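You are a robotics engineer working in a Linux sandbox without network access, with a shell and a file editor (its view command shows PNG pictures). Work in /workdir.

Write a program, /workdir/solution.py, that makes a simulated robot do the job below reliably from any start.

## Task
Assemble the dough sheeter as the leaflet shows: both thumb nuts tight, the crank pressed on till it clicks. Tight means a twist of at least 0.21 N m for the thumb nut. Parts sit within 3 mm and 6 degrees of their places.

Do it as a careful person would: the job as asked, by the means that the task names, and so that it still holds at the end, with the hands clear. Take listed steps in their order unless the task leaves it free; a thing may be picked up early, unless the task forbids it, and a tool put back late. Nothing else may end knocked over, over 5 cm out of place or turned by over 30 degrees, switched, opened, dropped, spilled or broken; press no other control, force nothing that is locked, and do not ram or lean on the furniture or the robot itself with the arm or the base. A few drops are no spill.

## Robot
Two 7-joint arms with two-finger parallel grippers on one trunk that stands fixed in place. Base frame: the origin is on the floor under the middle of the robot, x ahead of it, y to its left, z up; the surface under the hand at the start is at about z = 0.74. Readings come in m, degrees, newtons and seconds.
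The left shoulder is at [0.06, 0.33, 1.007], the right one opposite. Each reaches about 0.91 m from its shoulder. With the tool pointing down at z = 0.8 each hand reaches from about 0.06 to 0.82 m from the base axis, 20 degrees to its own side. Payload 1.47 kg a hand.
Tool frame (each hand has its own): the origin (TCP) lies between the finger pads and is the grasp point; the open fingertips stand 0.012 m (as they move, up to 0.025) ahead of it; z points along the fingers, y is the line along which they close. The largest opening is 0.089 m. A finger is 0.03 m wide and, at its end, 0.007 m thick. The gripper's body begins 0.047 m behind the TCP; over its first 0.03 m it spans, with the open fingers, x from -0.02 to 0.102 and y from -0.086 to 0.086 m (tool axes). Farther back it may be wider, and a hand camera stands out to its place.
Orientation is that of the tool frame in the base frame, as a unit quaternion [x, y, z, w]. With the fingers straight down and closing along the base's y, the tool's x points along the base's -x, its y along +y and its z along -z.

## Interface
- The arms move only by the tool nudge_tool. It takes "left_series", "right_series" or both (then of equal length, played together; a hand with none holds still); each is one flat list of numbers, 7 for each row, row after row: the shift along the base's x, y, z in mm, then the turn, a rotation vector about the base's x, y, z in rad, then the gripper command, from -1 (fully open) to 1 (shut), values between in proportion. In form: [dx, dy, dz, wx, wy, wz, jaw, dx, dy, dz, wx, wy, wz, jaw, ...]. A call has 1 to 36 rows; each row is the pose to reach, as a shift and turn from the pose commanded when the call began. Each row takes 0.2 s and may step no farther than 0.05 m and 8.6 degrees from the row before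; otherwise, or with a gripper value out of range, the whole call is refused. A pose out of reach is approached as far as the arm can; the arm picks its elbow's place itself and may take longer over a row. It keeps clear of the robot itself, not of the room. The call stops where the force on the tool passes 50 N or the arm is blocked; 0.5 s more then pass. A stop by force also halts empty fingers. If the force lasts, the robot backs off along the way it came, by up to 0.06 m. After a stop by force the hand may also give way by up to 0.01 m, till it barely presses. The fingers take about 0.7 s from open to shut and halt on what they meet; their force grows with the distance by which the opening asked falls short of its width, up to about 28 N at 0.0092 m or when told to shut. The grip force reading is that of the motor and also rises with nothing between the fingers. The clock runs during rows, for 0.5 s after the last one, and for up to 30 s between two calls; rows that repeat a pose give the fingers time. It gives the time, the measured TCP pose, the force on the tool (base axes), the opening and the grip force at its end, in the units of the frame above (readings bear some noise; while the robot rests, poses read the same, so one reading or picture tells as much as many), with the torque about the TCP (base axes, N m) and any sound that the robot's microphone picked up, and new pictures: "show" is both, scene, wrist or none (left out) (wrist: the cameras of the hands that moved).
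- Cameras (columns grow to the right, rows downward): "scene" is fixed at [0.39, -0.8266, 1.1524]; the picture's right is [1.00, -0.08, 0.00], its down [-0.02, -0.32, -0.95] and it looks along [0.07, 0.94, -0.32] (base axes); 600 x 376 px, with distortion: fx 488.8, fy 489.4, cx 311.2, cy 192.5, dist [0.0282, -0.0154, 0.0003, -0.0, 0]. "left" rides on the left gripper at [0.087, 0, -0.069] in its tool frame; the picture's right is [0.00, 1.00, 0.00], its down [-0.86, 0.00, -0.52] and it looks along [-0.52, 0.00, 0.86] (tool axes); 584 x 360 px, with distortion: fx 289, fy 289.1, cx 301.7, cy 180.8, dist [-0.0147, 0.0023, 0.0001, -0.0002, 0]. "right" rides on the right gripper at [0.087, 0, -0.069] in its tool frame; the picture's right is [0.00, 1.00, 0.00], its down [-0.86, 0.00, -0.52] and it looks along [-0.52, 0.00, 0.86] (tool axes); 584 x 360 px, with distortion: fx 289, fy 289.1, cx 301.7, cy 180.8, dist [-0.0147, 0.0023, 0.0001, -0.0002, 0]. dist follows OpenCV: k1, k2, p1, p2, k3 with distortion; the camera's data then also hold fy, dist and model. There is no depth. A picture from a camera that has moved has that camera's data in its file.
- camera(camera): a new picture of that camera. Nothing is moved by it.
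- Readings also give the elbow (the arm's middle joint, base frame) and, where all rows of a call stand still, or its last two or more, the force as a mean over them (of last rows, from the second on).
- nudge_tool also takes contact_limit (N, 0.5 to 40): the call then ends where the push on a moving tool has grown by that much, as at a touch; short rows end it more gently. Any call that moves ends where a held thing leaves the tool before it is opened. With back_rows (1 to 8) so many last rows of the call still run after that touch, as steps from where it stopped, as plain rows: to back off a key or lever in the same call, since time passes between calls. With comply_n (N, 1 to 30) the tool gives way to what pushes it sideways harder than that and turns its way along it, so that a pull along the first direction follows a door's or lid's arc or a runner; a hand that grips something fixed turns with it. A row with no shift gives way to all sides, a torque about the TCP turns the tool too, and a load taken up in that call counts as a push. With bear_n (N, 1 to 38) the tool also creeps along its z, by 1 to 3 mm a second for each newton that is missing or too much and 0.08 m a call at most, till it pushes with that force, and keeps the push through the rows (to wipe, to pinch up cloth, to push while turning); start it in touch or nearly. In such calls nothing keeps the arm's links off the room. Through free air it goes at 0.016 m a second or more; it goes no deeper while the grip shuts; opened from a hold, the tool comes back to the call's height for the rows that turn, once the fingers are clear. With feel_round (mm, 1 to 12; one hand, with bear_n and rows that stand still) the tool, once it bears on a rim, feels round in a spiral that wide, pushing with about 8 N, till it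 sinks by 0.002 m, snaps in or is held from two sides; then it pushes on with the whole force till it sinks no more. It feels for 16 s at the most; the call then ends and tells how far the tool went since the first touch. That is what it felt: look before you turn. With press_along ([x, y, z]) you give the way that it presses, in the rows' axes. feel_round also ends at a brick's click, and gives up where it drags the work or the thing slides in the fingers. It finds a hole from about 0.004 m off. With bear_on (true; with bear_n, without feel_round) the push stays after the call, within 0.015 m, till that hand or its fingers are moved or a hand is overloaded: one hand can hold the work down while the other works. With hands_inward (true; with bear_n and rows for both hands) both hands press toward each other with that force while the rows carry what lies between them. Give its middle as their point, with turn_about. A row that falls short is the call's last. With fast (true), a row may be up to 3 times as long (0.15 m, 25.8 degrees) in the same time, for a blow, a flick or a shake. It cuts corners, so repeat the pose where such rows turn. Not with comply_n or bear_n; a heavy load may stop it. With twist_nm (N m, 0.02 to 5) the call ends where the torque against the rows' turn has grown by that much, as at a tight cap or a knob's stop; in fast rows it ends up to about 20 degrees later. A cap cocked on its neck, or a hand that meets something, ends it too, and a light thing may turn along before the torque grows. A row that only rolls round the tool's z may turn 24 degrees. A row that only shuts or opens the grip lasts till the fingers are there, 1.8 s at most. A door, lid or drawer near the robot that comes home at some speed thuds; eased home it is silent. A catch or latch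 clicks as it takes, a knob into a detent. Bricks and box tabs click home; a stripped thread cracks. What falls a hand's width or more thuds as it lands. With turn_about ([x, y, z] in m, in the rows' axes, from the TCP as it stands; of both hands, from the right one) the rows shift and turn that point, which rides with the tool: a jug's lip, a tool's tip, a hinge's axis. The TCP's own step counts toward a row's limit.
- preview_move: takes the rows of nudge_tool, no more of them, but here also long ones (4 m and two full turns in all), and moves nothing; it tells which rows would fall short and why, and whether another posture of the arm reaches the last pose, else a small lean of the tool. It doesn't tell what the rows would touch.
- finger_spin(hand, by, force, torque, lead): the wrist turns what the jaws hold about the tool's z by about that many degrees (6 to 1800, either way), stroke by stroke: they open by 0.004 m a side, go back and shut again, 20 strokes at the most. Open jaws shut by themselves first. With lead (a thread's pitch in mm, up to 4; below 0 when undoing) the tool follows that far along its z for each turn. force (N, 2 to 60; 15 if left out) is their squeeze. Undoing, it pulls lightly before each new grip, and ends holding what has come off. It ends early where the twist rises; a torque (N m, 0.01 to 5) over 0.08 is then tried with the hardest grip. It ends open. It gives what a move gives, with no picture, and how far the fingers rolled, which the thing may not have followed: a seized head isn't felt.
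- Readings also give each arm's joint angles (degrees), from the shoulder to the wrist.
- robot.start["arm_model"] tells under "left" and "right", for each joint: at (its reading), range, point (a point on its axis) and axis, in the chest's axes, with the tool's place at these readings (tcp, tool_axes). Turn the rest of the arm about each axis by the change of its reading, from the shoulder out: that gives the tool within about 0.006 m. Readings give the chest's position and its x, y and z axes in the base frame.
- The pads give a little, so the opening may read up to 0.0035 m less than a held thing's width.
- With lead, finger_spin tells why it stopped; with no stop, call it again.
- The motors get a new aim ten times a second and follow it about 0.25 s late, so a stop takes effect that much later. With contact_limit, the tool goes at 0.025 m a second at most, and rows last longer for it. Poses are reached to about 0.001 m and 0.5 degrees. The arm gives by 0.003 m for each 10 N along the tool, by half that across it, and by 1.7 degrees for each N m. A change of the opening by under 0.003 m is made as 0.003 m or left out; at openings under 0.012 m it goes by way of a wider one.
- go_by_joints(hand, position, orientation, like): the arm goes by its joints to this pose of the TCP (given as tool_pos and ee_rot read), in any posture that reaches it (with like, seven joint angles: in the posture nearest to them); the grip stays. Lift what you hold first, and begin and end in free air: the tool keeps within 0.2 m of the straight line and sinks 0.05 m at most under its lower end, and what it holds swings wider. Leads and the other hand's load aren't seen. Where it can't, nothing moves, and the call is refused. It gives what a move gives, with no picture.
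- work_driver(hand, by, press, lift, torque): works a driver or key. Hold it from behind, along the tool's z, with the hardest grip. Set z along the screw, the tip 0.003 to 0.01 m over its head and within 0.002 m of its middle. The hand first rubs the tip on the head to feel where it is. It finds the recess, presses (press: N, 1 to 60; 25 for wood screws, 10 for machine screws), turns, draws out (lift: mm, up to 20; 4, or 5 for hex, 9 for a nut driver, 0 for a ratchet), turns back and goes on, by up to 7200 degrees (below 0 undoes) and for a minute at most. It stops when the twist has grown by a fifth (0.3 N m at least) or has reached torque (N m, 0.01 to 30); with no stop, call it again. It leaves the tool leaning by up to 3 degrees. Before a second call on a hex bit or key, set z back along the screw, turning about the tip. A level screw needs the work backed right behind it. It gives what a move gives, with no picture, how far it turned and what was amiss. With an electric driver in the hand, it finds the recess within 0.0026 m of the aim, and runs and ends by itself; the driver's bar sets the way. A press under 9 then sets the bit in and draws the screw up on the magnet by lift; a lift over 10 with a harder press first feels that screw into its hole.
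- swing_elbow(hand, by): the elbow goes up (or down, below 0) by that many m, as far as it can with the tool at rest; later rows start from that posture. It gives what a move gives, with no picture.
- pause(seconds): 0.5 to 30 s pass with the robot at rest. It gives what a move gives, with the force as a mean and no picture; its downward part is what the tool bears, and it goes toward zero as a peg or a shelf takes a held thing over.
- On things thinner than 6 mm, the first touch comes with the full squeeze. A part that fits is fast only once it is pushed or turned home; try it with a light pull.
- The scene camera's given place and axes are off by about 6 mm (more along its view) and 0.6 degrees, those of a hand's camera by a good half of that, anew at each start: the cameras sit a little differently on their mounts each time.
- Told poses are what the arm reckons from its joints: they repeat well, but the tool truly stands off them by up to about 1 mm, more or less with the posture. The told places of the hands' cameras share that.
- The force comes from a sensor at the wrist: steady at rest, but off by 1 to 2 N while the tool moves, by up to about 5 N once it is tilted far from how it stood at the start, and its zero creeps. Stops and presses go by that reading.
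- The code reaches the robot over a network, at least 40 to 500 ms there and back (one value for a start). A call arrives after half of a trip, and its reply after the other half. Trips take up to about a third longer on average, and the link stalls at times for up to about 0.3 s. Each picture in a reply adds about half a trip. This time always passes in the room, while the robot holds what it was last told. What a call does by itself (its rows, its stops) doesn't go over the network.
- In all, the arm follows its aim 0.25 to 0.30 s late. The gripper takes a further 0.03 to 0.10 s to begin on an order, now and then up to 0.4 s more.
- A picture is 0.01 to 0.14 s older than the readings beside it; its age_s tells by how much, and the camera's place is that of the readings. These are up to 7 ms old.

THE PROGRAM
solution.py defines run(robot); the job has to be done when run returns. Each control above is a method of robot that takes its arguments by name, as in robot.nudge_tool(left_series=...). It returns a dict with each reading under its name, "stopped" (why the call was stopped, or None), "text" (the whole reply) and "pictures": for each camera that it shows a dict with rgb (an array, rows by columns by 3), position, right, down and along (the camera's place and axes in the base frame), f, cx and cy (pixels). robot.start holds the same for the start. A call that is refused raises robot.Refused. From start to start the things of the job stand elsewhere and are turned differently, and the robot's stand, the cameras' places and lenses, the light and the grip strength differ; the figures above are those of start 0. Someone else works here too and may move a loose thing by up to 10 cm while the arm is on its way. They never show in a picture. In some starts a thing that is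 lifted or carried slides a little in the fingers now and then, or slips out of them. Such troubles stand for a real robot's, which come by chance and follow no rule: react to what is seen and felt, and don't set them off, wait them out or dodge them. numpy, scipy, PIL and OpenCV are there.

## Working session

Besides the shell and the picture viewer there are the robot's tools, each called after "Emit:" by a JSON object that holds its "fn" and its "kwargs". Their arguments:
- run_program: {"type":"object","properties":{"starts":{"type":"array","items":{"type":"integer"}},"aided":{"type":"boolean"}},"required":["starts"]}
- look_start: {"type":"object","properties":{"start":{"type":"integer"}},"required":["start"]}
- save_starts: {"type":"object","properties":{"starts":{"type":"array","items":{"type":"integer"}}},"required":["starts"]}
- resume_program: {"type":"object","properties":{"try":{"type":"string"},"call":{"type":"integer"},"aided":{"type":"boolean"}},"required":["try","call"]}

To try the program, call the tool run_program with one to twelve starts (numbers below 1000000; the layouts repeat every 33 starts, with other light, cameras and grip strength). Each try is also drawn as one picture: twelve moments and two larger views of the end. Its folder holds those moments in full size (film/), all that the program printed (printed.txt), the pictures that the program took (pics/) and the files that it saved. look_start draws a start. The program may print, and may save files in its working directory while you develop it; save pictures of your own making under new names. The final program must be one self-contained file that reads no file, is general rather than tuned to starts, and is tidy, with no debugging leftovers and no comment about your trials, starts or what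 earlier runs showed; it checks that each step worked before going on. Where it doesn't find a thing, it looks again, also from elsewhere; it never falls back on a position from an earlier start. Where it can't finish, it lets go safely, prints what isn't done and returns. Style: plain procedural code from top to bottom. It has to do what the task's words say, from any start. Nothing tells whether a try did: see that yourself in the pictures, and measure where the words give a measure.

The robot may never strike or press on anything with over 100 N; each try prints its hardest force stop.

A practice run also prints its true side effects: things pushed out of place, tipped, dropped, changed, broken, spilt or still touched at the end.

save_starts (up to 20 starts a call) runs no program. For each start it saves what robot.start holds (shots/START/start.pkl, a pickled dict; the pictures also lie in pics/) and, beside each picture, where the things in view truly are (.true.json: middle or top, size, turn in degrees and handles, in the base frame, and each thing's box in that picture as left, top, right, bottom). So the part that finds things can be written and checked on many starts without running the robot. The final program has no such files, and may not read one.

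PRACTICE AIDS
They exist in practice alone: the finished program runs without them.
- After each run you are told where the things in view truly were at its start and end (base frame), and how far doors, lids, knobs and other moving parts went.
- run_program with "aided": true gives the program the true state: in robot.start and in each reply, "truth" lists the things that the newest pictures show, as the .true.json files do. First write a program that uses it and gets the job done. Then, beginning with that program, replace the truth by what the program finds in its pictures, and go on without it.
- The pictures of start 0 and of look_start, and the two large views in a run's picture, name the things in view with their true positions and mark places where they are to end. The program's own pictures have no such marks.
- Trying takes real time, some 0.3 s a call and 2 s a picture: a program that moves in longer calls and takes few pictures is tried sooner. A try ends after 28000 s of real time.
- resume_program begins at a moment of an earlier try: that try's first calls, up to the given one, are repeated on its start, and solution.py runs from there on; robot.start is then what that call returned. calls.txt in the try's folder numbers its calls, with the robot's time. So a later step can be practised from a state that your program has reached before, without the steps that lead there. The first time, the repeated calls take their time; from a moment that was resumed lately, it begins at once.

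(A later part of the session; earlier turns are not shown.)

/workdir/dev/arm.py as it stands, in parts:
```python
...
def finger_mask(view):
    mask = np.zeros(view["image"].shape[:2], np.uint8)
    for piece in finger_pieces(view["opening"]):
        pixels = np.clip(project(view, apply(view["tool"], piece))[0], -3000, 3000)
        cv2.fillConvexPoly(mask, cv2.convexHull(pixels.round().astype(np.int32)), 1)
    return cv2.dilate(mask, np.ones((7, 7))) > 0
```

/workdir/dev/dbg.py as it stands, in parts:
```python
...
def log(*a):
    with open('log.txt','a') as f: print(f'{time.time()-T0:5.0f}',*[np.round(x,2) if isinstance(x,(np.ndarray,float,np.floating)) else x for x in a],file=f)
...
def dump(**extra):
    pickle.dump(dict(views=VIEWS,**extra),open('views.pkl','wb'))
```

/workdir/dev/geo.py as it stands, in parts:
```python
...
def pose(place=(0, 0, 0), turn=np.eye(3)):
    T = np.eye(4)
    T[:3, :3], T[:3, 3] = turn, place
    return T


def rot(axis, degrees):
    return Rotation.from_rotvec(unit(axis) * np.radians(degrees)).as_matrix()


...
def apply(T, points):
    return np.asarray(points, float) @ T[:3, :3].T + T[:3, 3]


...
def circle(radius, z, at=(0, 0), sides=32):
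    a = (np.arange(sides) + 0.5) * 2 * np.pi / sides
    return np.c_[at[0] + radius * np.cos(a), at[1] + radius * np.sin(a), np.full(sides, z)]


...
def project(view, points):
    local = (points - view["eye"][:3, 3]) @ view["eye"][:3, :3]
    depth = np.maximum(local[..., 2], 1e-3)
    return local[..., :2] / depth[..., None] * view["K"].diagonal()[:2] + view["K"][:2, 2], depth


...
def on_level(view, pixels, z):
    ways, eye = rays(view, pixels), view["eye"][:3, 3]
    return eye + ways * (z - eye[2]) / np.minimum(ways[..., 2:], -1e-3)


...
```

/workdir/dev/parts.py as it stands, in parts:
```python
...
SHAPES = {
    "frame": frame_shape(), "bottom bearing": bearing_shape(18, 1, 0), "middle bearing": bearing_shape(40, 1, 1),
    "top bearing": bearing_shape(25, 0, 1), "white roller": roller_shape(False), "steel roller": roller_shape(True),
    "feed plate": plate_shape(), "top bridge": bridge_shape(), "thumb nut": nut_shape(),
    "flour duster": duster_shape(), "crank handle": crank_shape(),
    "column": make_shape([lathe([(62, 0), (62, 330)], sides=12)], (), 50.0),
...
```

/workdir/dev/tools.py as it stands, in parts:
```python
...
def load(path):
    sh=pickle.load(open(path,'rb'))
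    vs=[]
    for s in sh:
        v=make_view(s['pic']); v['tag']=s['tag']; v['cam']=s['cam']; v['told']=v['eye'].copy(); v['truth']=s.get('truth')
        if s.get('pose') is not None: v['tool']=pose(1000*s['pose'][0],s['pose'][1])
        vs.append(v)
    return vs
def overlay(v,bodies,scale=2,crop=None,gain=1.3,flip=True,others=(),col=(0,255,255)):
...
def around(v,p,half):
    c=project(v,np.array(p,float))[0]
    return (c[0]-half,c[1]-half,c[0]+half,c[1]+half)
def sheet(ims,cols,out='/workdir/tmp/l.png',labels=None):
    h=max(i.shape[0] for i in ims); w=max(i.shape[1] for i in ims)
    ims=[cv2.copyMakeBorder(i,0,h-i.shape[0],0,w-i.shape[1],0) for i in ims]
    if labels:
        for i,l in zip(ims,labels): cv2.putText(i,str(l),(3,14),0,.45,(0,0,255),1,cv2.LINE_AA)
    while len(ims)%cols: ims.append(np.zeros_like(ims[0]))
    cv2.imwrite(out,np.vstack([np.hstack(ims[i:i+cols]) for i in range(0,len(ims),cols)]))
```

View /workdir/runs/014_start42/film.png

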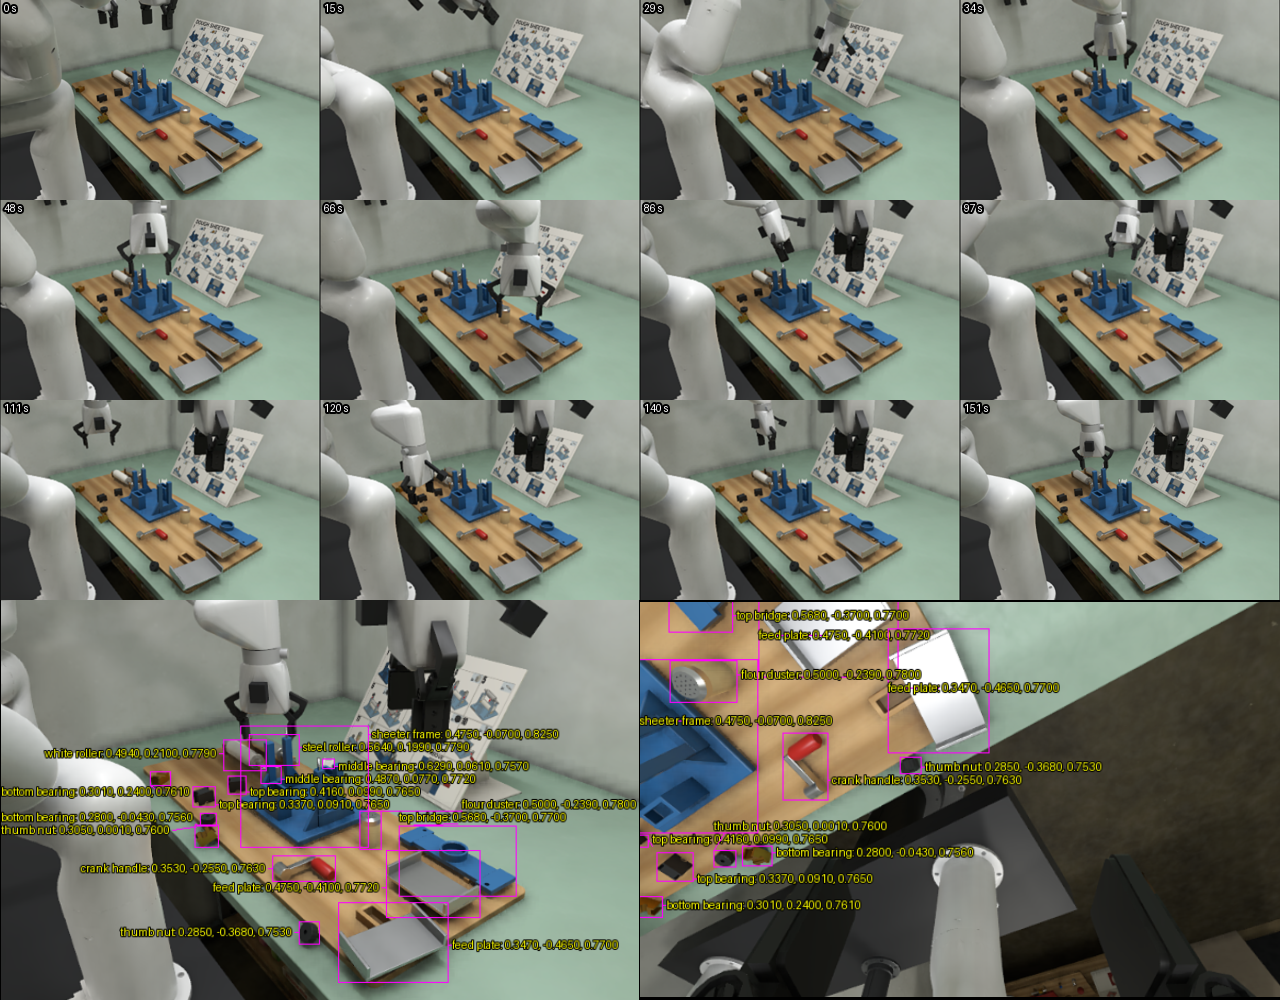

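```bash
cd /workdir; sed -n 40,62p runs/014_start42/calls.txt | cut -c1-200; cat runs/014_start42/printed.txt | head; cat > tmp/a.py <<'E'
import pickle,numpy as np
d=pickle.load(open('runs/014_start42/views.pkl','rb'))
for v in d['views']: print(v['tag'],v['hand'],v['tool'][:3,3].round(),v['tool'][:3,2].round(2),v['tool'][:3,0].round(2))
E
python3 tmp/a.py | sed -n 8,18p
```

```text
40 61.1 s camera
41 61.6 s preview_move
42 66.0 s nudge_tool
43 66.2 s camera
44 66.6 s preview_move
45 69.8 s nudge_tool
46 70.0 s camera
47 70.6 s preview_move
48 75.1 s nudge_tool
49 75.4 s camera
50 75.8 s preview_move
51 79.5 s nudge_tool
52 79.9 s preview_move
53 85.6 s nudge_tool
54 85.9 s camera
55 86.3 s preview_move
56 91.4 s nudge_tool
57 91.7 s camera
58 92.2 s preview_move
59 96.2 s nudge_tool
60 96.4 s camera
61 97.2 s preview_move
62 99.9 s nudge_tool
survey right [ 347. -460.  980.] [-0.24 -0.14 -0.96] [-0.83 -0.48  0.28]
survey right [ 354. -258.  980.] [-0.14 -0.24 -0.96] [-0.48 -0.83  0.28]
close right [ 312. -341.  839.] [-0.37 -0.37 -0.86] [-0.61 -0.6   0.52]
close right [ 314. -385.  841.] [-0.21  0.12 -0.97] [ 0.84 -0.48 -0.24]
close right [ 375. -494.  916.] [ 0.02 -0.01 -1.  ] [ 0.71 -0.7   0.02]
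close right [ 400. -411.  901.] [-0.17 -0.17 -0.97] [ 0.69  0.69 -0.23]
close right [ 506. -232.  873.] [ 0.02  0.01 -1.  ] [0.71 0.7  0.02]
close right [ 503. -248.  874.] [ 0.   -0.02 -1.  ] [ 0.26 -0.97  0.02]
cal left [468. -62. 962.] [ 0.26 -0.26 -0.93] [ 0.65 -0.66  0.36]
cal left [475.   0. 946.] [-0.   -0.15 -0.99] [ 0.01  0.99 -0.15]
cal left [567. -17. 923.] [-0.35 -0.2  -0.92] [ 0.79  0.45 -0.4 ]
```

```bash
cd /workdir; awk '{printf "%s:%s ", $2, substr($4,1,3)}' runs/014_start42/calls.txt; ls runs/014_start42 runs/014_start42/pics | head -60; python3 - <<'E'
import json,glob
f=sorted(glob.glob('/workdir/runs/014_start42/pics/*.json'))
print(f[:3]); print(open(f[0]).read()[:600])
E
```

```text
1.0:nud 4.6:go_ 7.8:nud 8.0:cam 8.4:pre 14.7:nud 16.4:nud 16.7:cam 17.1:pre 20.2:nud 20.6:pre 23.9:nud 24.1:cam 24.6:pre 28.6:nud 28.8:cam 29.3:pre 33.9:nud 34.1:cam 34.9:pre 37.8:nud 38.0:cam 38.6:pre 41.4:nud 41.6:cam 42.0:pre 44.6:nud 44.9:cam 45.3:pre 48.1:nud 48.4:cam 48.9:pre 51.9:nud 52.1:cam 52.6:pre 57.5:nud 57.7:cam 58.3:pre 60.9:nud 61.1:cam 61.6:pre 66.0:nud 66.2:cam 66.6:pre 69.8:nud 70.0:cam 70.6:pre 75.1:nud 75.4:cam 75.8:pre 79.5:nud 79.9:pre 85.6:nud 85.9:cam 86.3:pre 91.4:nud 91.7:cam 92.2:pre 96.2:nud 96.4:cam 97.2:pre 99.9:nud 100.2:cam 100.8:pre 103.5:nud 103.7:cam 104.2:pre 107.5:nud 107.7:cam 108.2:pre 111.2:nud 111.4:cam 111.9:pre 115.2:nud 115.4:cam 116.0:pre 120.5:nud 120.7:cam 121.3:pre 125.3:nud 125.5:cam 126.0:pre 130.6:nud 130.8:cam 131.3:pre 134.6:nud 134.9:cam 135.4:pre 140.0:nud 140.2:cam 140.8:pre 144.5:nud 144.8:cam 145.3:pre 150.8:nud 151.0:cam runs/014_start42:
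calls.txt
film
film.png
log.txt
pics
printed.txt
solution.py
views.pkl

runs/014_start42/pics:
000_left.json
000_left.png
000_right.json
000_right.png
000_scene.json
000_scene.png
005_right.json
005_right.png
010_left.json
010_left.png
016_right.json
016_right.png
020_right.json
020_right.png
024_right.json
024_right.png
027_right.json
027_right.png
031_right.json
031_right.png
034_right.json
034_right.png
038_right.json
038_right.png
041_right.json
041_right.png
045_right.json
045_right.png
048_right.json
048_right.png
052_right.json
052_right.png
055_right.json
055_right.png
059_right.json
059_right.png
065_left.json
065_left.png
069_left.json
069_left.png
072_left.json
072_left.png
076_left.json
076_left.png
080_left.json
080_left.png
083_left.json
083_left.png
087_left.json
['/workdir/runs/014_start42/pics/000_left.json', '/workdir/runs/014_start42/pics/000_right.json', '/workdir/runs/014_start42/pics/000_scene.json']
{"position": [0.3483, 0.1589, 1.1101], "right": [0.0036, 1.0, 0.0036], "down": [0.8554, -0.005, 0.518], "along": [0.518, 0.0013, -0.8554], "f": 289.0, "cx": 301.7, "cy": 180.8, "fy": 289.1, "dist": [-0.0147, 0.0023, 0.0001, -0.0002, 0], "model": "radial", "age_s": 0.123}
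```

```bash
cd /workdir/dev; cat > data.py <<'E'
import pickle,glob
from room import *
from tools import overlay,around,sheet
def load(path):
    d=pickle.load(open(path+'/views.pkl','rb'))
    for v in d['views']:
        v['image']=cv2.imdecode(v['png'],1).astype(np.float32)
        if 'tool' in v: v['covered']=finger_mask(v)
    return d
RUNS=sorted(glob.glob('/workdir/runs/01[34]_start*'))
def show(v,scale=1,gain=1.0):
    im=np.clip(v['image'][:,:,::-1]*gain,0,255).astype(np.uint8)
    return cv2.resize(im,None,fx=scale,fy=scale,interpolation=cv2.INTER_AREA if scale<1 else cv2.INTER_CUBIC)
E
python3 - <<'E'
from data import *
ims=[];l=[]
for r in RUNS[::2]+RUNS[1:2]:
    d=load(r)
    for v in d['views'][:2]: ims.append(show(v,.7)); l.append(r[-2:])
sheet(ims,4,labels=l)
E
```

```text
(no output)
```

View /workdir/tmp/l.png

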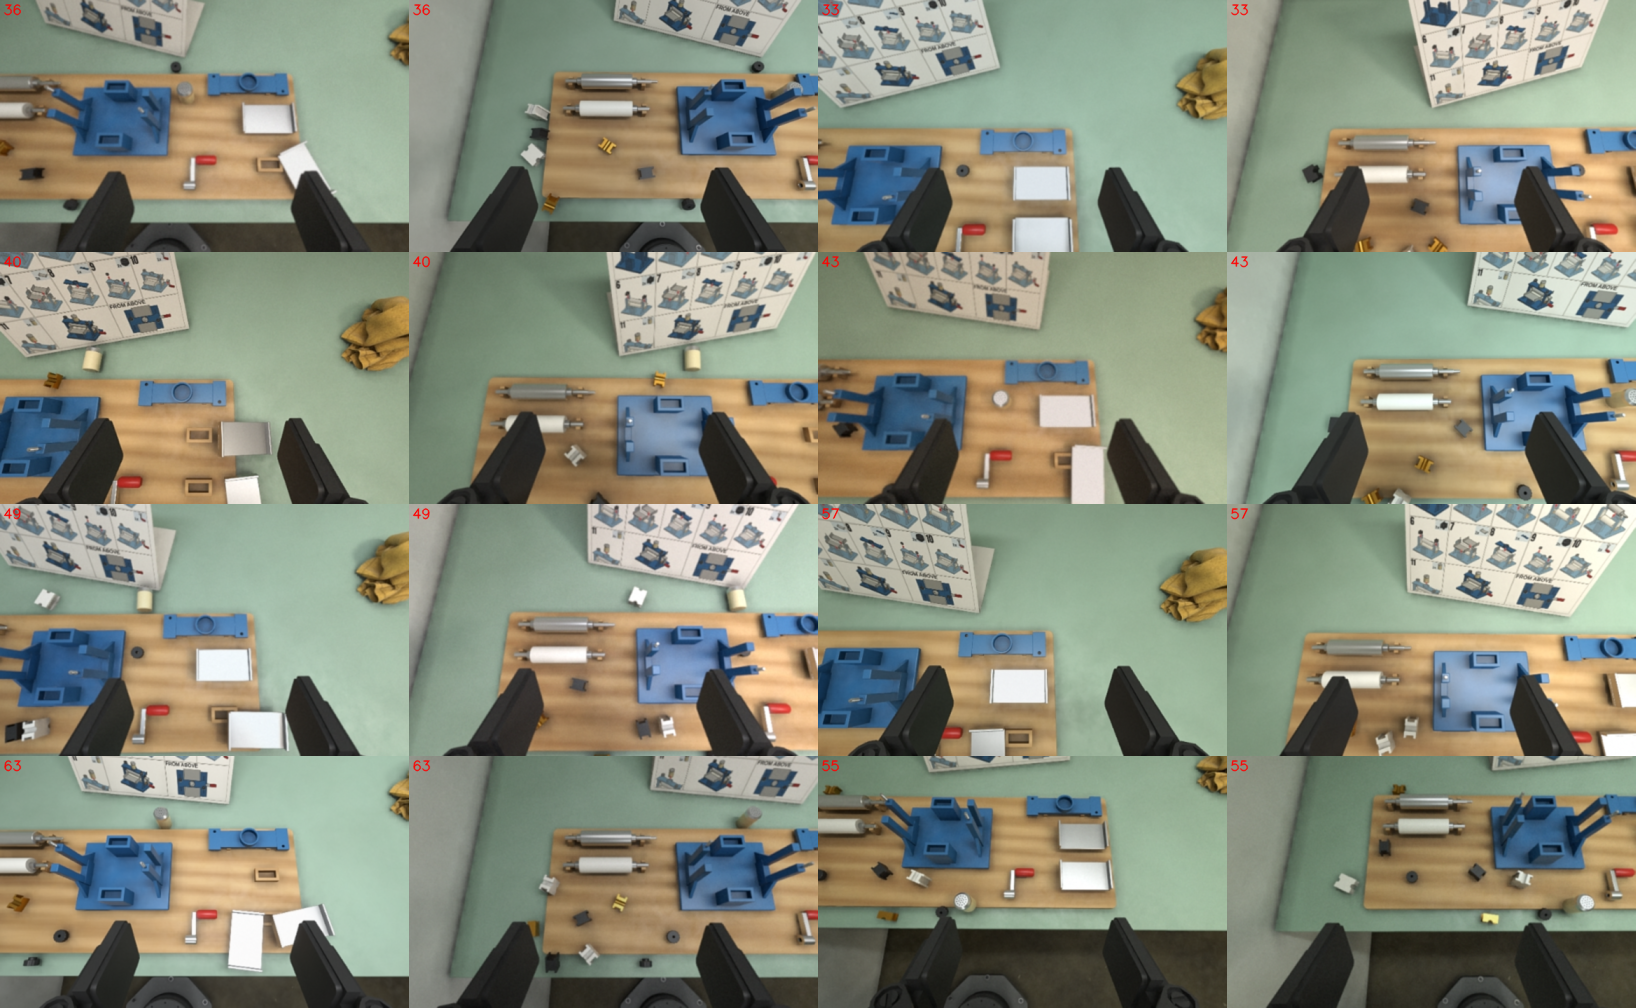

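```bash
cd /workdir/dev; python3 - <<'E'
from data import *
ims=[];l=[]
for r in RUNS:
    d=load(r)
    for v in d['views']:
        if v['tag']=='close' and max(v['thing']['size'])<.1:
            c=1000*np.array(v['thing']['centre'])
            ims.append((v['thing']['name'],overlay(v,[],scale=1.25,crop=around(v,c,50),gain=1.0),r[-2:]+' '+v['thing']['name'][:3]+str(round(v['thing']['tilt']))))
ims.sort(key=lambda t:t[0])
print(len(ims))
sel=ims[::4]+ims[1::4]
sel=[ims[i] for i in range(len(ims)) if i%4<2][:96]
sheet([i[1] for i in sel],12,labels=[i[2] for i in sel])
print(d['truth'][0])
E
```

```text
154
{'name': 'bottom bearing', 'centre': [0.36, 0.306, 0.761], 'size': [0.023, 0.034, 0.018], 'yaw': -167.0, 'tilt': 0, 'foot_top_z': [0.752, 0.77]}
```

View /workdir/tmp/l.png

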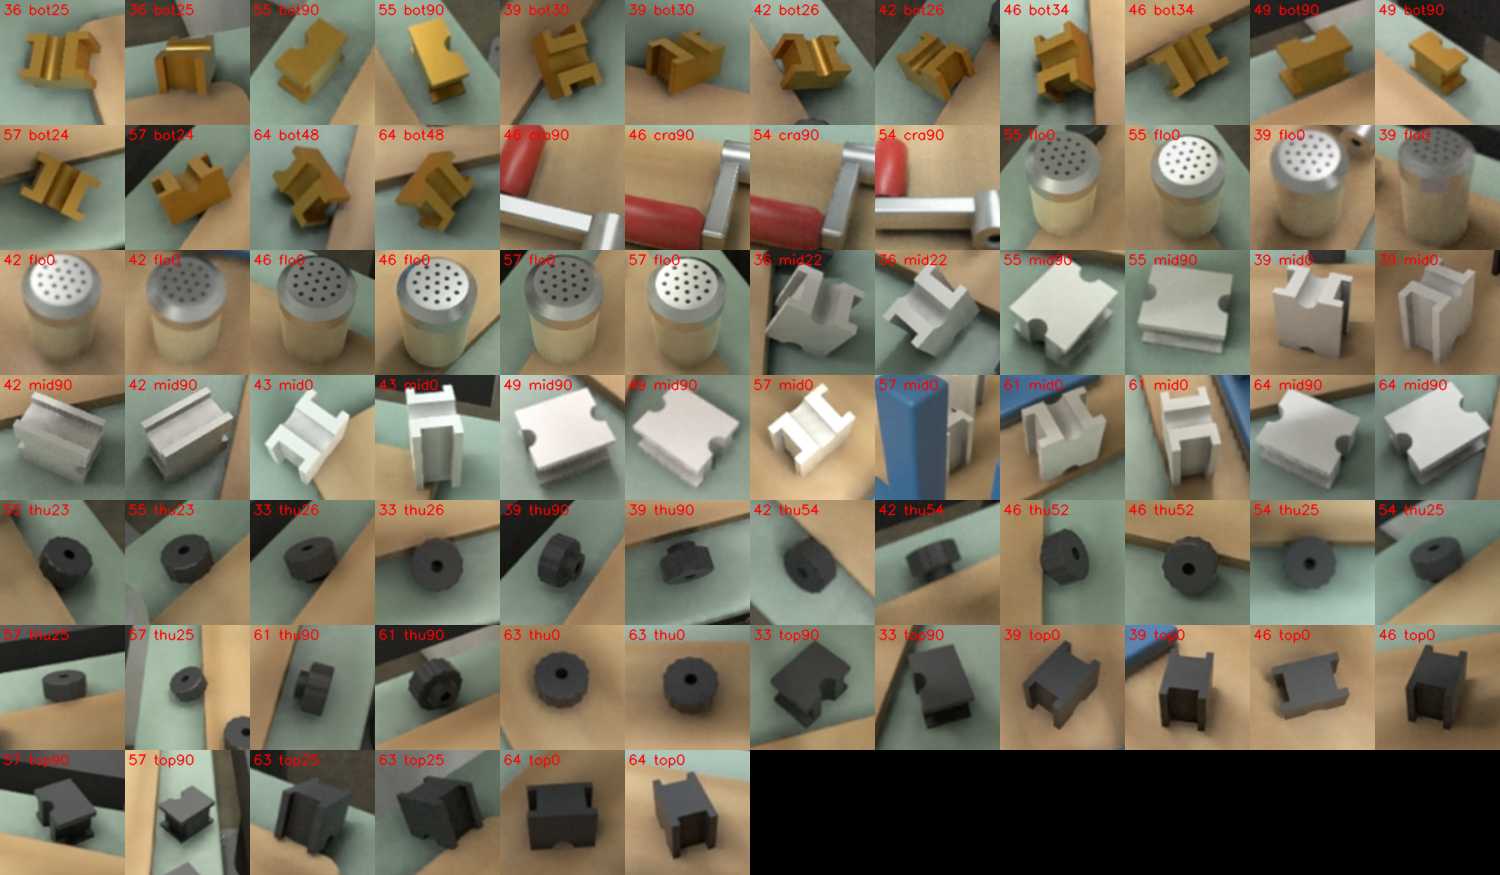

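```bash
cd /workdir/dev; cat >> data.py <<'E'
def truth_pose(t):
    """pose for things that stand as delivered, else None"""
    c=1000*np.array(t['centre']); n=t['name']
    if n=='crank handle':
        return None
    if t['tilt']>2 and 'roller' not in n: return None
    if 'bearing' in n or n in('thumb nut','flour duster'): return pose(c,rot(Z,t['yaw']+90))
    if n=='feed plate': return pose(c-(0,0,3.7),rot(Z,t['yaw']+90))
    if n=='top bridge': return pose(c-(0,0,10.4),rot(Z,t['yaw']+90))
    if n=='white roller': return pose(c)
    if n=='steel roller': return pose(c+(0,10.7,0))
def silhouette(v,sh,T):
    m=np.zeros(v['image'].shape[:2],np.uint8)
    for p in sh['pieces']:
        px,dep=project(v,apply(T,p))
        if dep.min()<20: continue
        cv2.fillConvexPoly(m,cv2.convexHull(np.clip(px,-3000,3000).round().astype(np.int32)),1)
    return m
E
cat > col.py <<'E'
from data import *
import collections
S=collections.defaultdict(list); W=[]
rng=np.random.default_rng(0)
for r in RUNS:
    d=load(r); F=d['frame']
    for v in d['views'][2:]:
        L=np.log(v['image']+4); f=np.dstack([L[...,0]-L[...,1],L[...,2]-L[...,1],L[...,1]])
        px=np.dstack(np.meshgrid(np.arange(584),np.arange(360)))
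        P=on_level(v,px,752)-F[:3,3]; P2=on_level(v,px,740)-F[:3,3]
        occ=silhouette(v,SHAPES['frame'],F)|v['covered']; sil={}
        for k,t in enumerate(d['truth']):
            if t['name'] not in SHAPES or t['name']=='leaflet': continue
            T=truth_pose(t); c=1000*np.array(t['centre'])
            if T is not None: sil[k]=silhouette(v,SHAPES[t['name']],T); occ=occ|sil[k]
            else:
                p,dep=project(v,c); m=np.zeros_like(occ)
                if dep>20 and abs(p).max()<3000: cv2.circle(m,p.astype(int),int(np.linalg.norm(t['size'])*500*289/dep),1,-1); occ=occ|m
        free=cv2.dilate(occ.astype(np.uint8),np.ones((5,5)))==0
        wood=free&(P[...,0]>-175)&(P[...,0]<125)&(abs(P[...,1])<415)
        green=free&(P2[...,0]>-230)&(P2[...,0]<170)&(abs(P2[...,1])<480)&~((P[...,0]>-195)&(P[...,0]<145)&(abs(P[...,1])<435))
        if wood.sum()<3000: print('little wood',wood.sum()); continue
        w=np.median(f[wood],axis=0); W.append((int(r[-2:]),v['hand']=='left',*w,wood.mean())); g=f-w
        def add(n,m,k=150):
            x=g[m]
            if len(x)>20: S[n].append(x[rng.integers(len(x),size=min(k,len(x)//4))])
        add('wood',wood,500); add('green',green,500)
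        er=lambda m:(cv2.erode(m,np.ones((5,5)))>0)&~v['covered']
        fs=silhouette(v,SHAPES['frame'],F); add('frame',er(fs))
        for k,m in sil.items():
            others=fs|(sum(s for j,s in sil.items() if j!=k)>0)
            add(d['truth'][k]['name'],er(m)&(others==0))
        if v['tag']=='close' and truth_pose(v['thing']) is None and v['thing']['name']!='crank handle':
            m=np.zeros_like(fs); cv2.circle(m,project(v,1000*np.array(v['thing']['centre']))[0].astype(int),12,1,-1); add(v['thing']['name'],m>0)
S={k:np.vstack(x) for k,x in S.items()}
pickle.dump(S,open('../tmp/col.pkl','wb'))
W=np.array(W); print('wood',W[:,2:].min(0).round(2),W[:,2:].max(0).round(2))
for s in np.unique(W[:,0])[:4]:
    for h in (0,1): x=W[(W[:,0]==s)&(W[:,1]==h),2:5]; print(s,h,x.mean(0).round(2),x.std(0).round(3))
ims=[]
for k,x in S.items():
    print(k,len(x),np.median(x,0).round(2),x.std(0).round(2))
    a=np.histogram2d(x[:,1],x[:,0],bins=100,range=[(-1.2,1.4),(-1.4,.6)])[0]; b=np.histogram2d(x[:,2],x[:,1],bins=100,range=[(-2.2,.9),(-1.2,1.4)])[0]
    im=np.vstack([np.log1p(h/h.max()*1000)/6.9*255 for h in (a,b)]).astype(np.uint8)
    im=cv2.applyColorMap(cv2.resize(im,None,fx=2,fy=2,interpolation=0),cv2.COLORMAP_INFERNO); im[:,0]=255; ims.append(im)
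sheet(ims,7,labels=list(S))
E
python3 col.py
```

```text
wood [ 0.14 -0.45  4.64  0.07] [ 0.27 -0.29  5.21  0.58]
33.0 0 [ 0.17 -0.34  4.92] [0.004 0.012 0.076]
33.0 1 [ 0.23 -0.38  4.89] [0.006 0.01  0.084]
36.0 0 [ 0.22 -0.36  4.9 ] [0.005 0.011 0.062]
36.0 1 [ 0.19 -0.34  4.95] [0.006 0.013 0.081]
39.0 0 [ 0.22 -0.36  4.82] [0.007 0.011 0.065]
39.0 1 [ 0.22 -0.35  4.91] [0.007 0.013 0.115]
40.0 0 [ 0.24 -0.4   4.89] [0.006 0.011 0.071]
40.0 1 [ 0.22 -0.38  4.89] [0.007 0.014 0.071]
wood 201000 [0. 0. 0.] [0.05 0.06 0.25]
green 199459 [-0.35  0.23  0.15] [0.02 0.03 0.28]
frame 43425 [-0.68  0.68 -0.48] [0.2  0.11 0.38]
bottom bearing 25049 [ 0.16 -0.73 -0.58] [0.14 0.42 0.43]
top bearing 35469 [-0.17  0.27 -1.11] [0.1  0.13 0.48]
white roller 28653 [-0.2   0.3   0.31] [0.04 0.06 0.34]
steel roller 23986 [-0.21  0.29 -0.06] [0.07 0.1  0.28]
feed plate 32039 [-0.2   0.32  0.13] [0.08 0.11 0.35]
top bridge 23450 [-0.68  0.66 -0.19] [0.18 0.09 0.36]
flour duster 21390 [-0.12  0.1  -0.15] [0.08 0.16 0.28]
thumb nut 19989 [-0.21  0.33 -0.96] [0.08 0.11 0.45]
middle bearing 41000 [-0.15  0.25 -0.02] [0.06 0.09 0.36]
```

View /workdir/tmp/l.png

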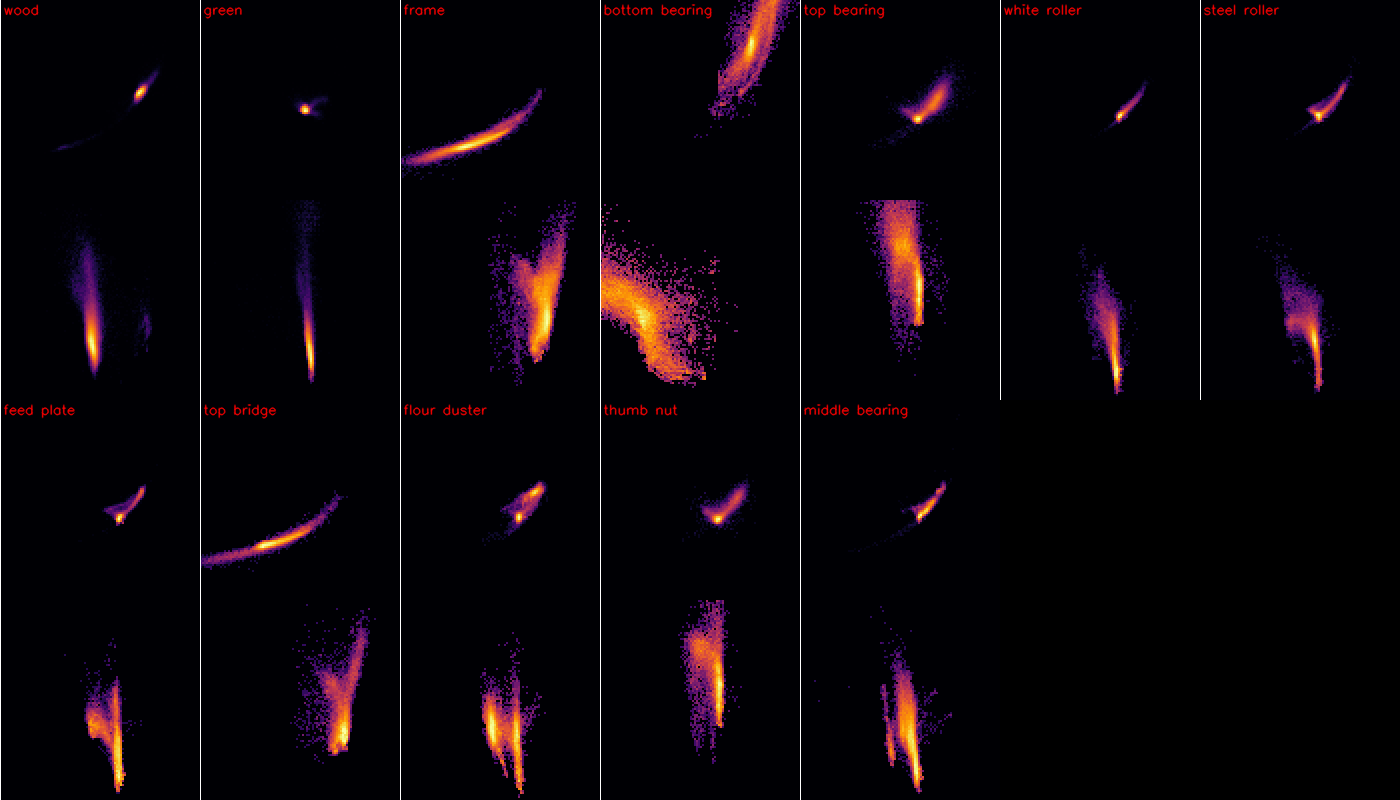

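```bash
cd /workdir/dev; cat > gm.py <<'E'
import pickle,numpy as np
S=pickle.load(open('../tmp/col.pkl','rb'))
A=np.array([[-.52,.85,0],[-.85,-.52,0],[0,0,1]])
S={k:x@A.T for k,x in S.items()}
def em(x,K,init=None):
    rng=np.random.default_rng(1); x=x[rng.integers(len(x),size=15000)]
    best=None
    for t in range(4):
        mu=x[rng.integers(len(x),size=K)]; sd=np.tile(x.std(0),(K,1)); w=np.ones(K)/K
        for it in range(60):
            p=w*np.exp(-.5*(((x[:,None]-mu)/sd)**2).sum(2))/sd.prod(1); tot=p.sum(1)+.3; r=p/tot[:,None]
            w=r.sum(0)/r.sum(); mu=r.T@x/r.sum(0)[:,None]; sd=np.sqrt((r[:,:,None]*(x[:,None]-mu)**2).sum(0)/r.sum(0)[:,None])+1e-3
        ll=np.log(tot).mean()
        if best is None or ll>best[0]: best=(ll,w,mu,sd)
    return best
G={'wood':(S['wood'],3),'green':(S['green'],3),'blue':(np.vstack([S['frame'],S['top bridge']]),3),'brass':(S['bottom bearing'],3),'dark':(np.vstack([S['top bearing'],S['thumb nut']]),3),
'white':(np.vstack([S['white roller'],S['middle bearing']]),3),'steel':(np.vstack([S['steel roller'],S['feed plate']]),4),'flour':(S['flour duster'][S['flour duster'][:,0]<.2],2)}
for k,(x,K) in G.items():
    ll,w,mu,sd=em(x,K); print(k)
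    for a in np.argsort(-w): print('   ',w[a].round(2),mu[a].round(3),sd[a].round(3))
E
python3 gm.py; python3 - <<'E'
from data import *
for r in RUNS:
    d=load(r); F=d['frame']
    for t in d['truth']:
        if t['name'] not in SHAPES or t['name']=='leaflet':
            if 'sheeter' not in t['name']: print(r[-2:],t['name'],(1000*np.array(t['centre'])-F[:3,3]).round(),t['size'],t['yaw'],t['tilt'])
E
```

```text
wood
    0.46 [0.017 0.004 0.103] [0.027 0.011 0.091]
    0.38 [-0.02  -0.004 -0.072] [0.028 0.014 0.092]
    0.16 [-0.007 -0.014 -0.371] [0.061 0.02  0.319]
green
    0.56 [0.384 0.167 0.244] [0.017 0.014 0.096]
    0.34 [0.369 0.186 0.048] [0.017 0.018 0.093]
    0.1 [ 0.353  0.193 -0.212] [0.024 0.022 0.185]
blue
    0.51 [ 0.97   0.264 -0.358] [0.053 0.042 0.265]
    0.38 [ 0.763  0.124 -0.375] [0.092 0.054 0.363]
    0.11 [ 1.169  0.414 -0.934] [0.087 0.067 0.266]
brass
    0.45 [-1.173  0.372 -0.83 ] [0.256 0.099 0.199]
    0.35 [-0.609  0.222 -0.379] [0.088 0.043 0.195]
    0.2 [-0.34   0.165  0.008] [0.174 0.068 0.374]
dark
    0.51 [ 0.407  0.007 -0.8  ] [0.026 0.019 0.238]
    0.4 [ 0.142 -0.015 -1.424] [0.11  0.036 0.365]
    0.08 [ 0.369  0.06  -1.28 ] [0.046 0.06  0.426]
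white
    0.42 [0.367 0.009 0.405] [0.021 0.009 0.13 ]
    0.3 [ 0.304  0.006 -0.053] [0.042 0.018 0.187]
    0.27 [ 0.18   0.001 -0.314] [0.104 0.02  0.292]
steel
    0.42 [ 0.395 -0.001  0.315] [0.025 0.014 0.22 ]
    0.26 [ 0.362  0.027 -0.021] [0.017 0.02  0.102]
    0.18 [ 0.078 -0.012 -0.311] [0.103 0.018 0.17 ]
    0.14 [ 0.334  0.035 -0.276] [0.047 0.046 0.247]
flour
    0.83 [ 0.021  0.041 -0.244] [0.041 0.023 0.164]
    0.17 [ 0.135  0.053 -0.107] [0.037 0.047 0.207]
55 leaflet [ 339. -107.  121.] [0.42, 0.193, 0.265] -83.0 0
39 leaflet [326. -74. 121.] [0.42, 0.193, 0.265] -100.0 0
40 leaflet [324. -83. 121.] [0.42, 0.193, 0.265] -79.0 0
42 leaflet [346.  21. 121.] [0.42, 0.193, 0.265] -96.0 0
43 leaflet [346. -93. 121.] [0.42, 0.193, 0.265] -99.0 0
43 chocolate doughnut [  90.  414. -264.] [0.054, 0.052, 0.022] 145.0 0
46 leaflet [328. -76. 121.] [0.42, 0.193, 0.265] -72.0 0
49 leaflet [330.   9. 121.] [0.42, 0.193, 0.265] -101.0 0
54 leaflet [319.  13. 121.] [0.42, 0.193, 0.265] -93.0 0
57 leaflet [305. -44. 121.] [0.42, 0.193, 0.265] -99.0 0
61 leaflet [353. -81. 121.] [0.42, 0.193, 0.265] -107.0 0
64 leaflet [ 330. -111.  121.] [0.42, 0.193, 0.265] -79.0 0
```

```bash
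cd /workdir/dev; cat >> data.py <<'E'
def leaflet_pose(d):
    for t in d['truth']:
        if t['name']=='leaflet':
            R=rot(Z,t['yaw']+90); return pose((*(1000*np.array(t['centre'])-R@(96.5,0,0))[:2],740),R)
E
python3 - <<'E'
from data import *
ims=[]
d=load(RUNS[4]); F=[v for v in d['views'] if v['tag']=='cal'][0]['bodies'][0][1]
b=[(SHAPES['board'],F),(SHAPES['leaflet'],leaflet_pose(d))]
for i in (0,5,6,7):
    ims.append(overlay(d['views'][i],b,scale=1.35,gain=1,flip=False))
for v in [v for v in d['views'] if v['tag']=='survey' and v['hand']=='left'][:2]: ims.append(overlay(v,b,scale=1.35,gain=1,flip=False))
sheet(ims,2)
E
```

```text
(no output)
```

View /workdir/tmp/l.png

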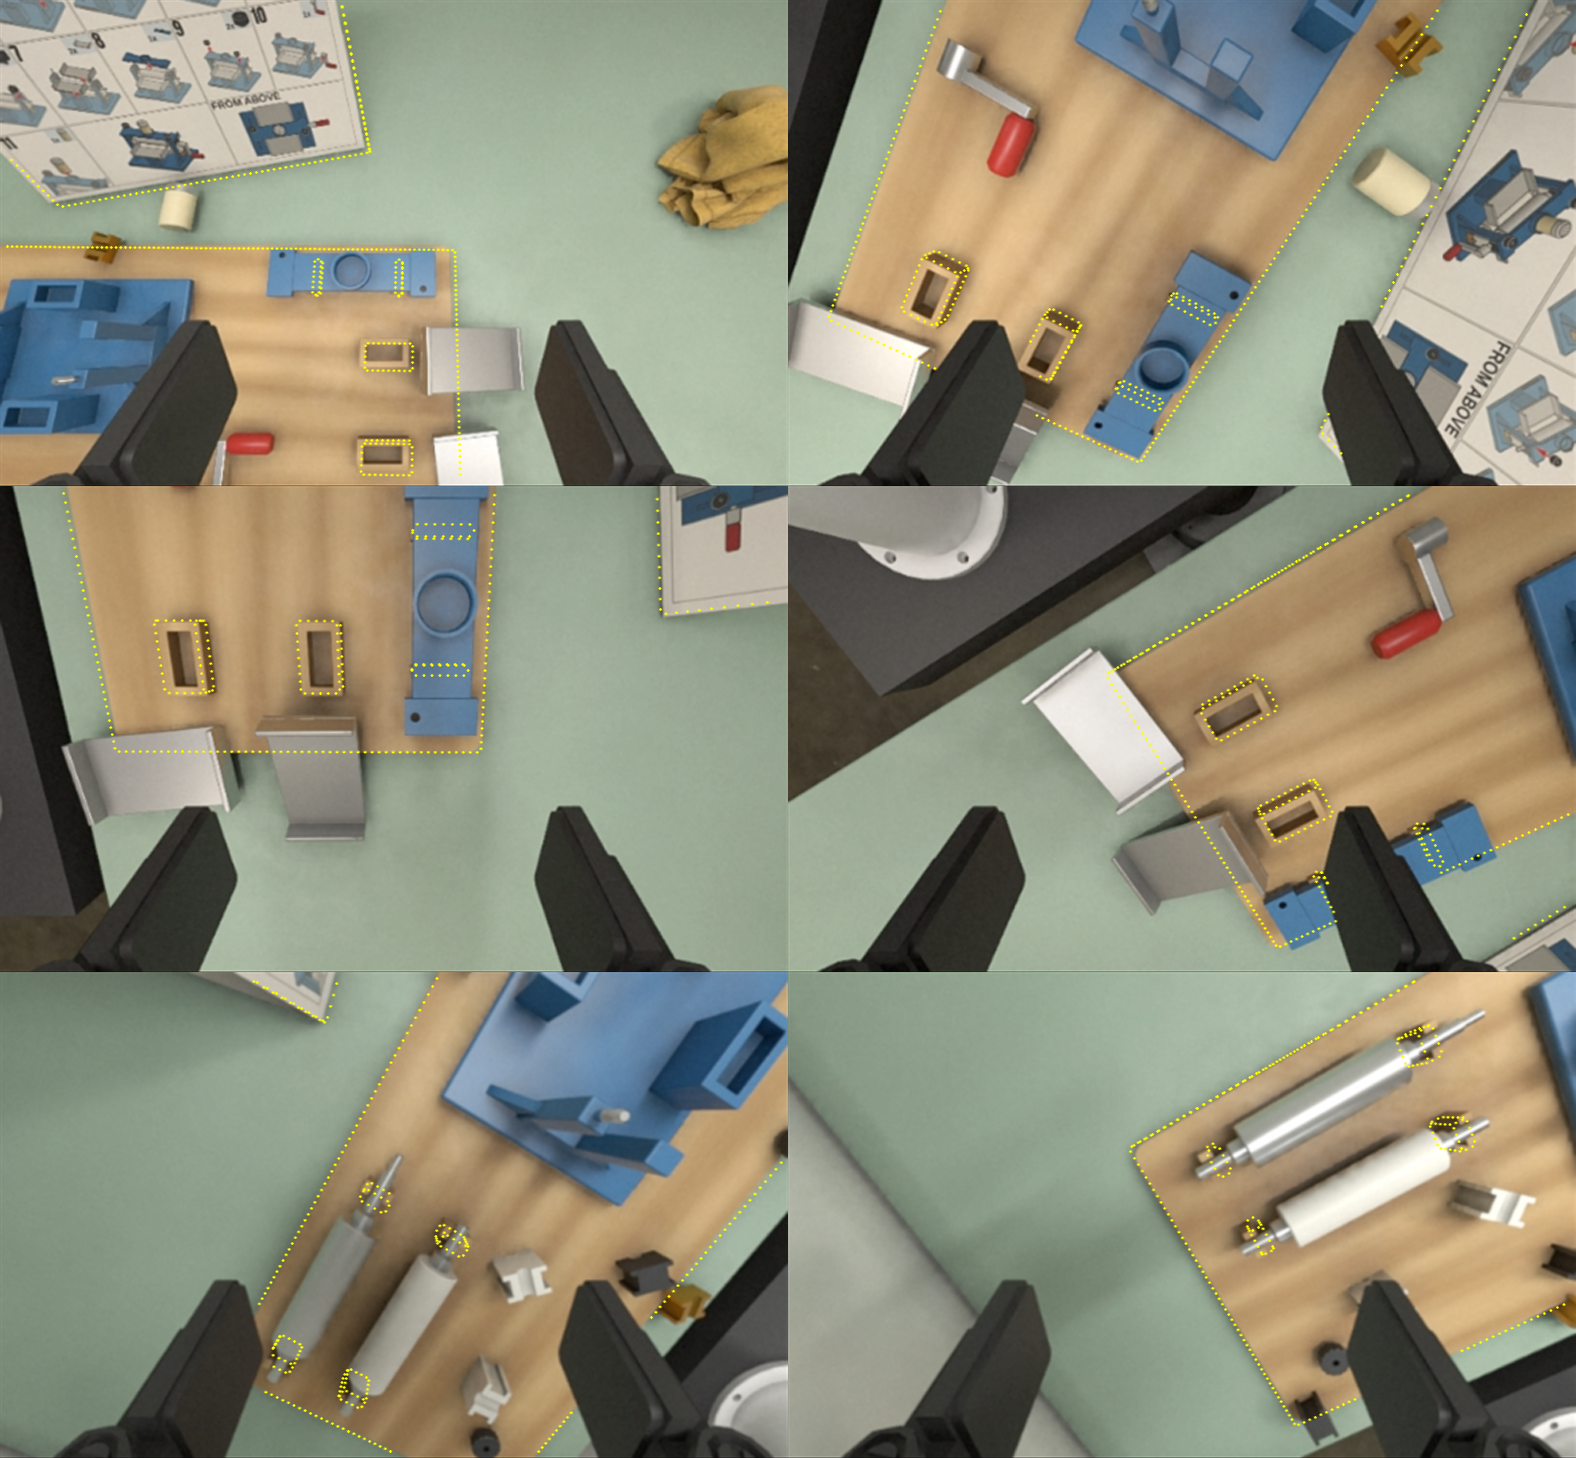

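```bash
cd /workdir/dev; python3 - <<'E'
from data import *
A=np.array([[-.52,-.33,.85],[-.85,1.37,-.52],[0,1,0]]).T
R=[];D=[];ims=[]
for r in RUNS:
    d=load(r)
    for v in d['views']:
        f=np.log(v['image']+4)@A; w=np.median(f[(np.hypot(f[...,0]+.41,2*(f[...,1]-.017))<.12)&(f[...,2]>3.9)],axis=0); f=f-w
        m=cv2.erode((f[...,1]<-.2).astype(np.uint8),np.ones((3,3)))>0
        if v['tag']=='survey' and m.sum()>100: R.append(f[m][::7])
        if v['tag']=='close' and v['thing']['name']=='flour duster' and v['thing']['tilt']>45:
            c=1000*np.array(v['thing']['centre']); ims.append(overlay(v,[],scale=2,crop=around(v,c,70),gain=1)); p=project(v,c)[0].astype(int); print(f[p[1]-4:p[1]+4,p[0]-4:p[0]+4].mean((0,1)).round(2))
        if v['tag']=='close' and v['thing']['name'] in('top bridge',) and len(D)<3:
            c=1000*np.array(v['thing']['centre']); D.append(overlay(v,[],scale=1,crop=around(v,c,140),gain=1))
        if v['tag']=='close' and v['thing']['name'] in('steel roller',) and len(D)<6:
            c=1000*np.array(v['thing']['centre'])+(0,-95,0); D.append(overlay(v,[],scale=4,crop=around(v,c,35),gain=1))
R=np.vstack(R); print(np.percentile(R,[5,25,50,75,95],axis=0).round(2))
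sheet(ims+D,5)
E
```

```text
[0.15 0.07 0.12]
[ 0.15  0.08 -0.14]
[0.14 0.06 0.15]
[0.16 0.06 0.12]
[0.19 0.07 0.27]
[0.2  0.05 0.37]
[[-0.51 -1.03 -1.37]
 [-0.41 -0.96 -1.16]
 [-0.34 -0.87 -1.05]
 [-0.23 -0.72 -0.87]
 [-0.03 -0.55 -0.46]]
```

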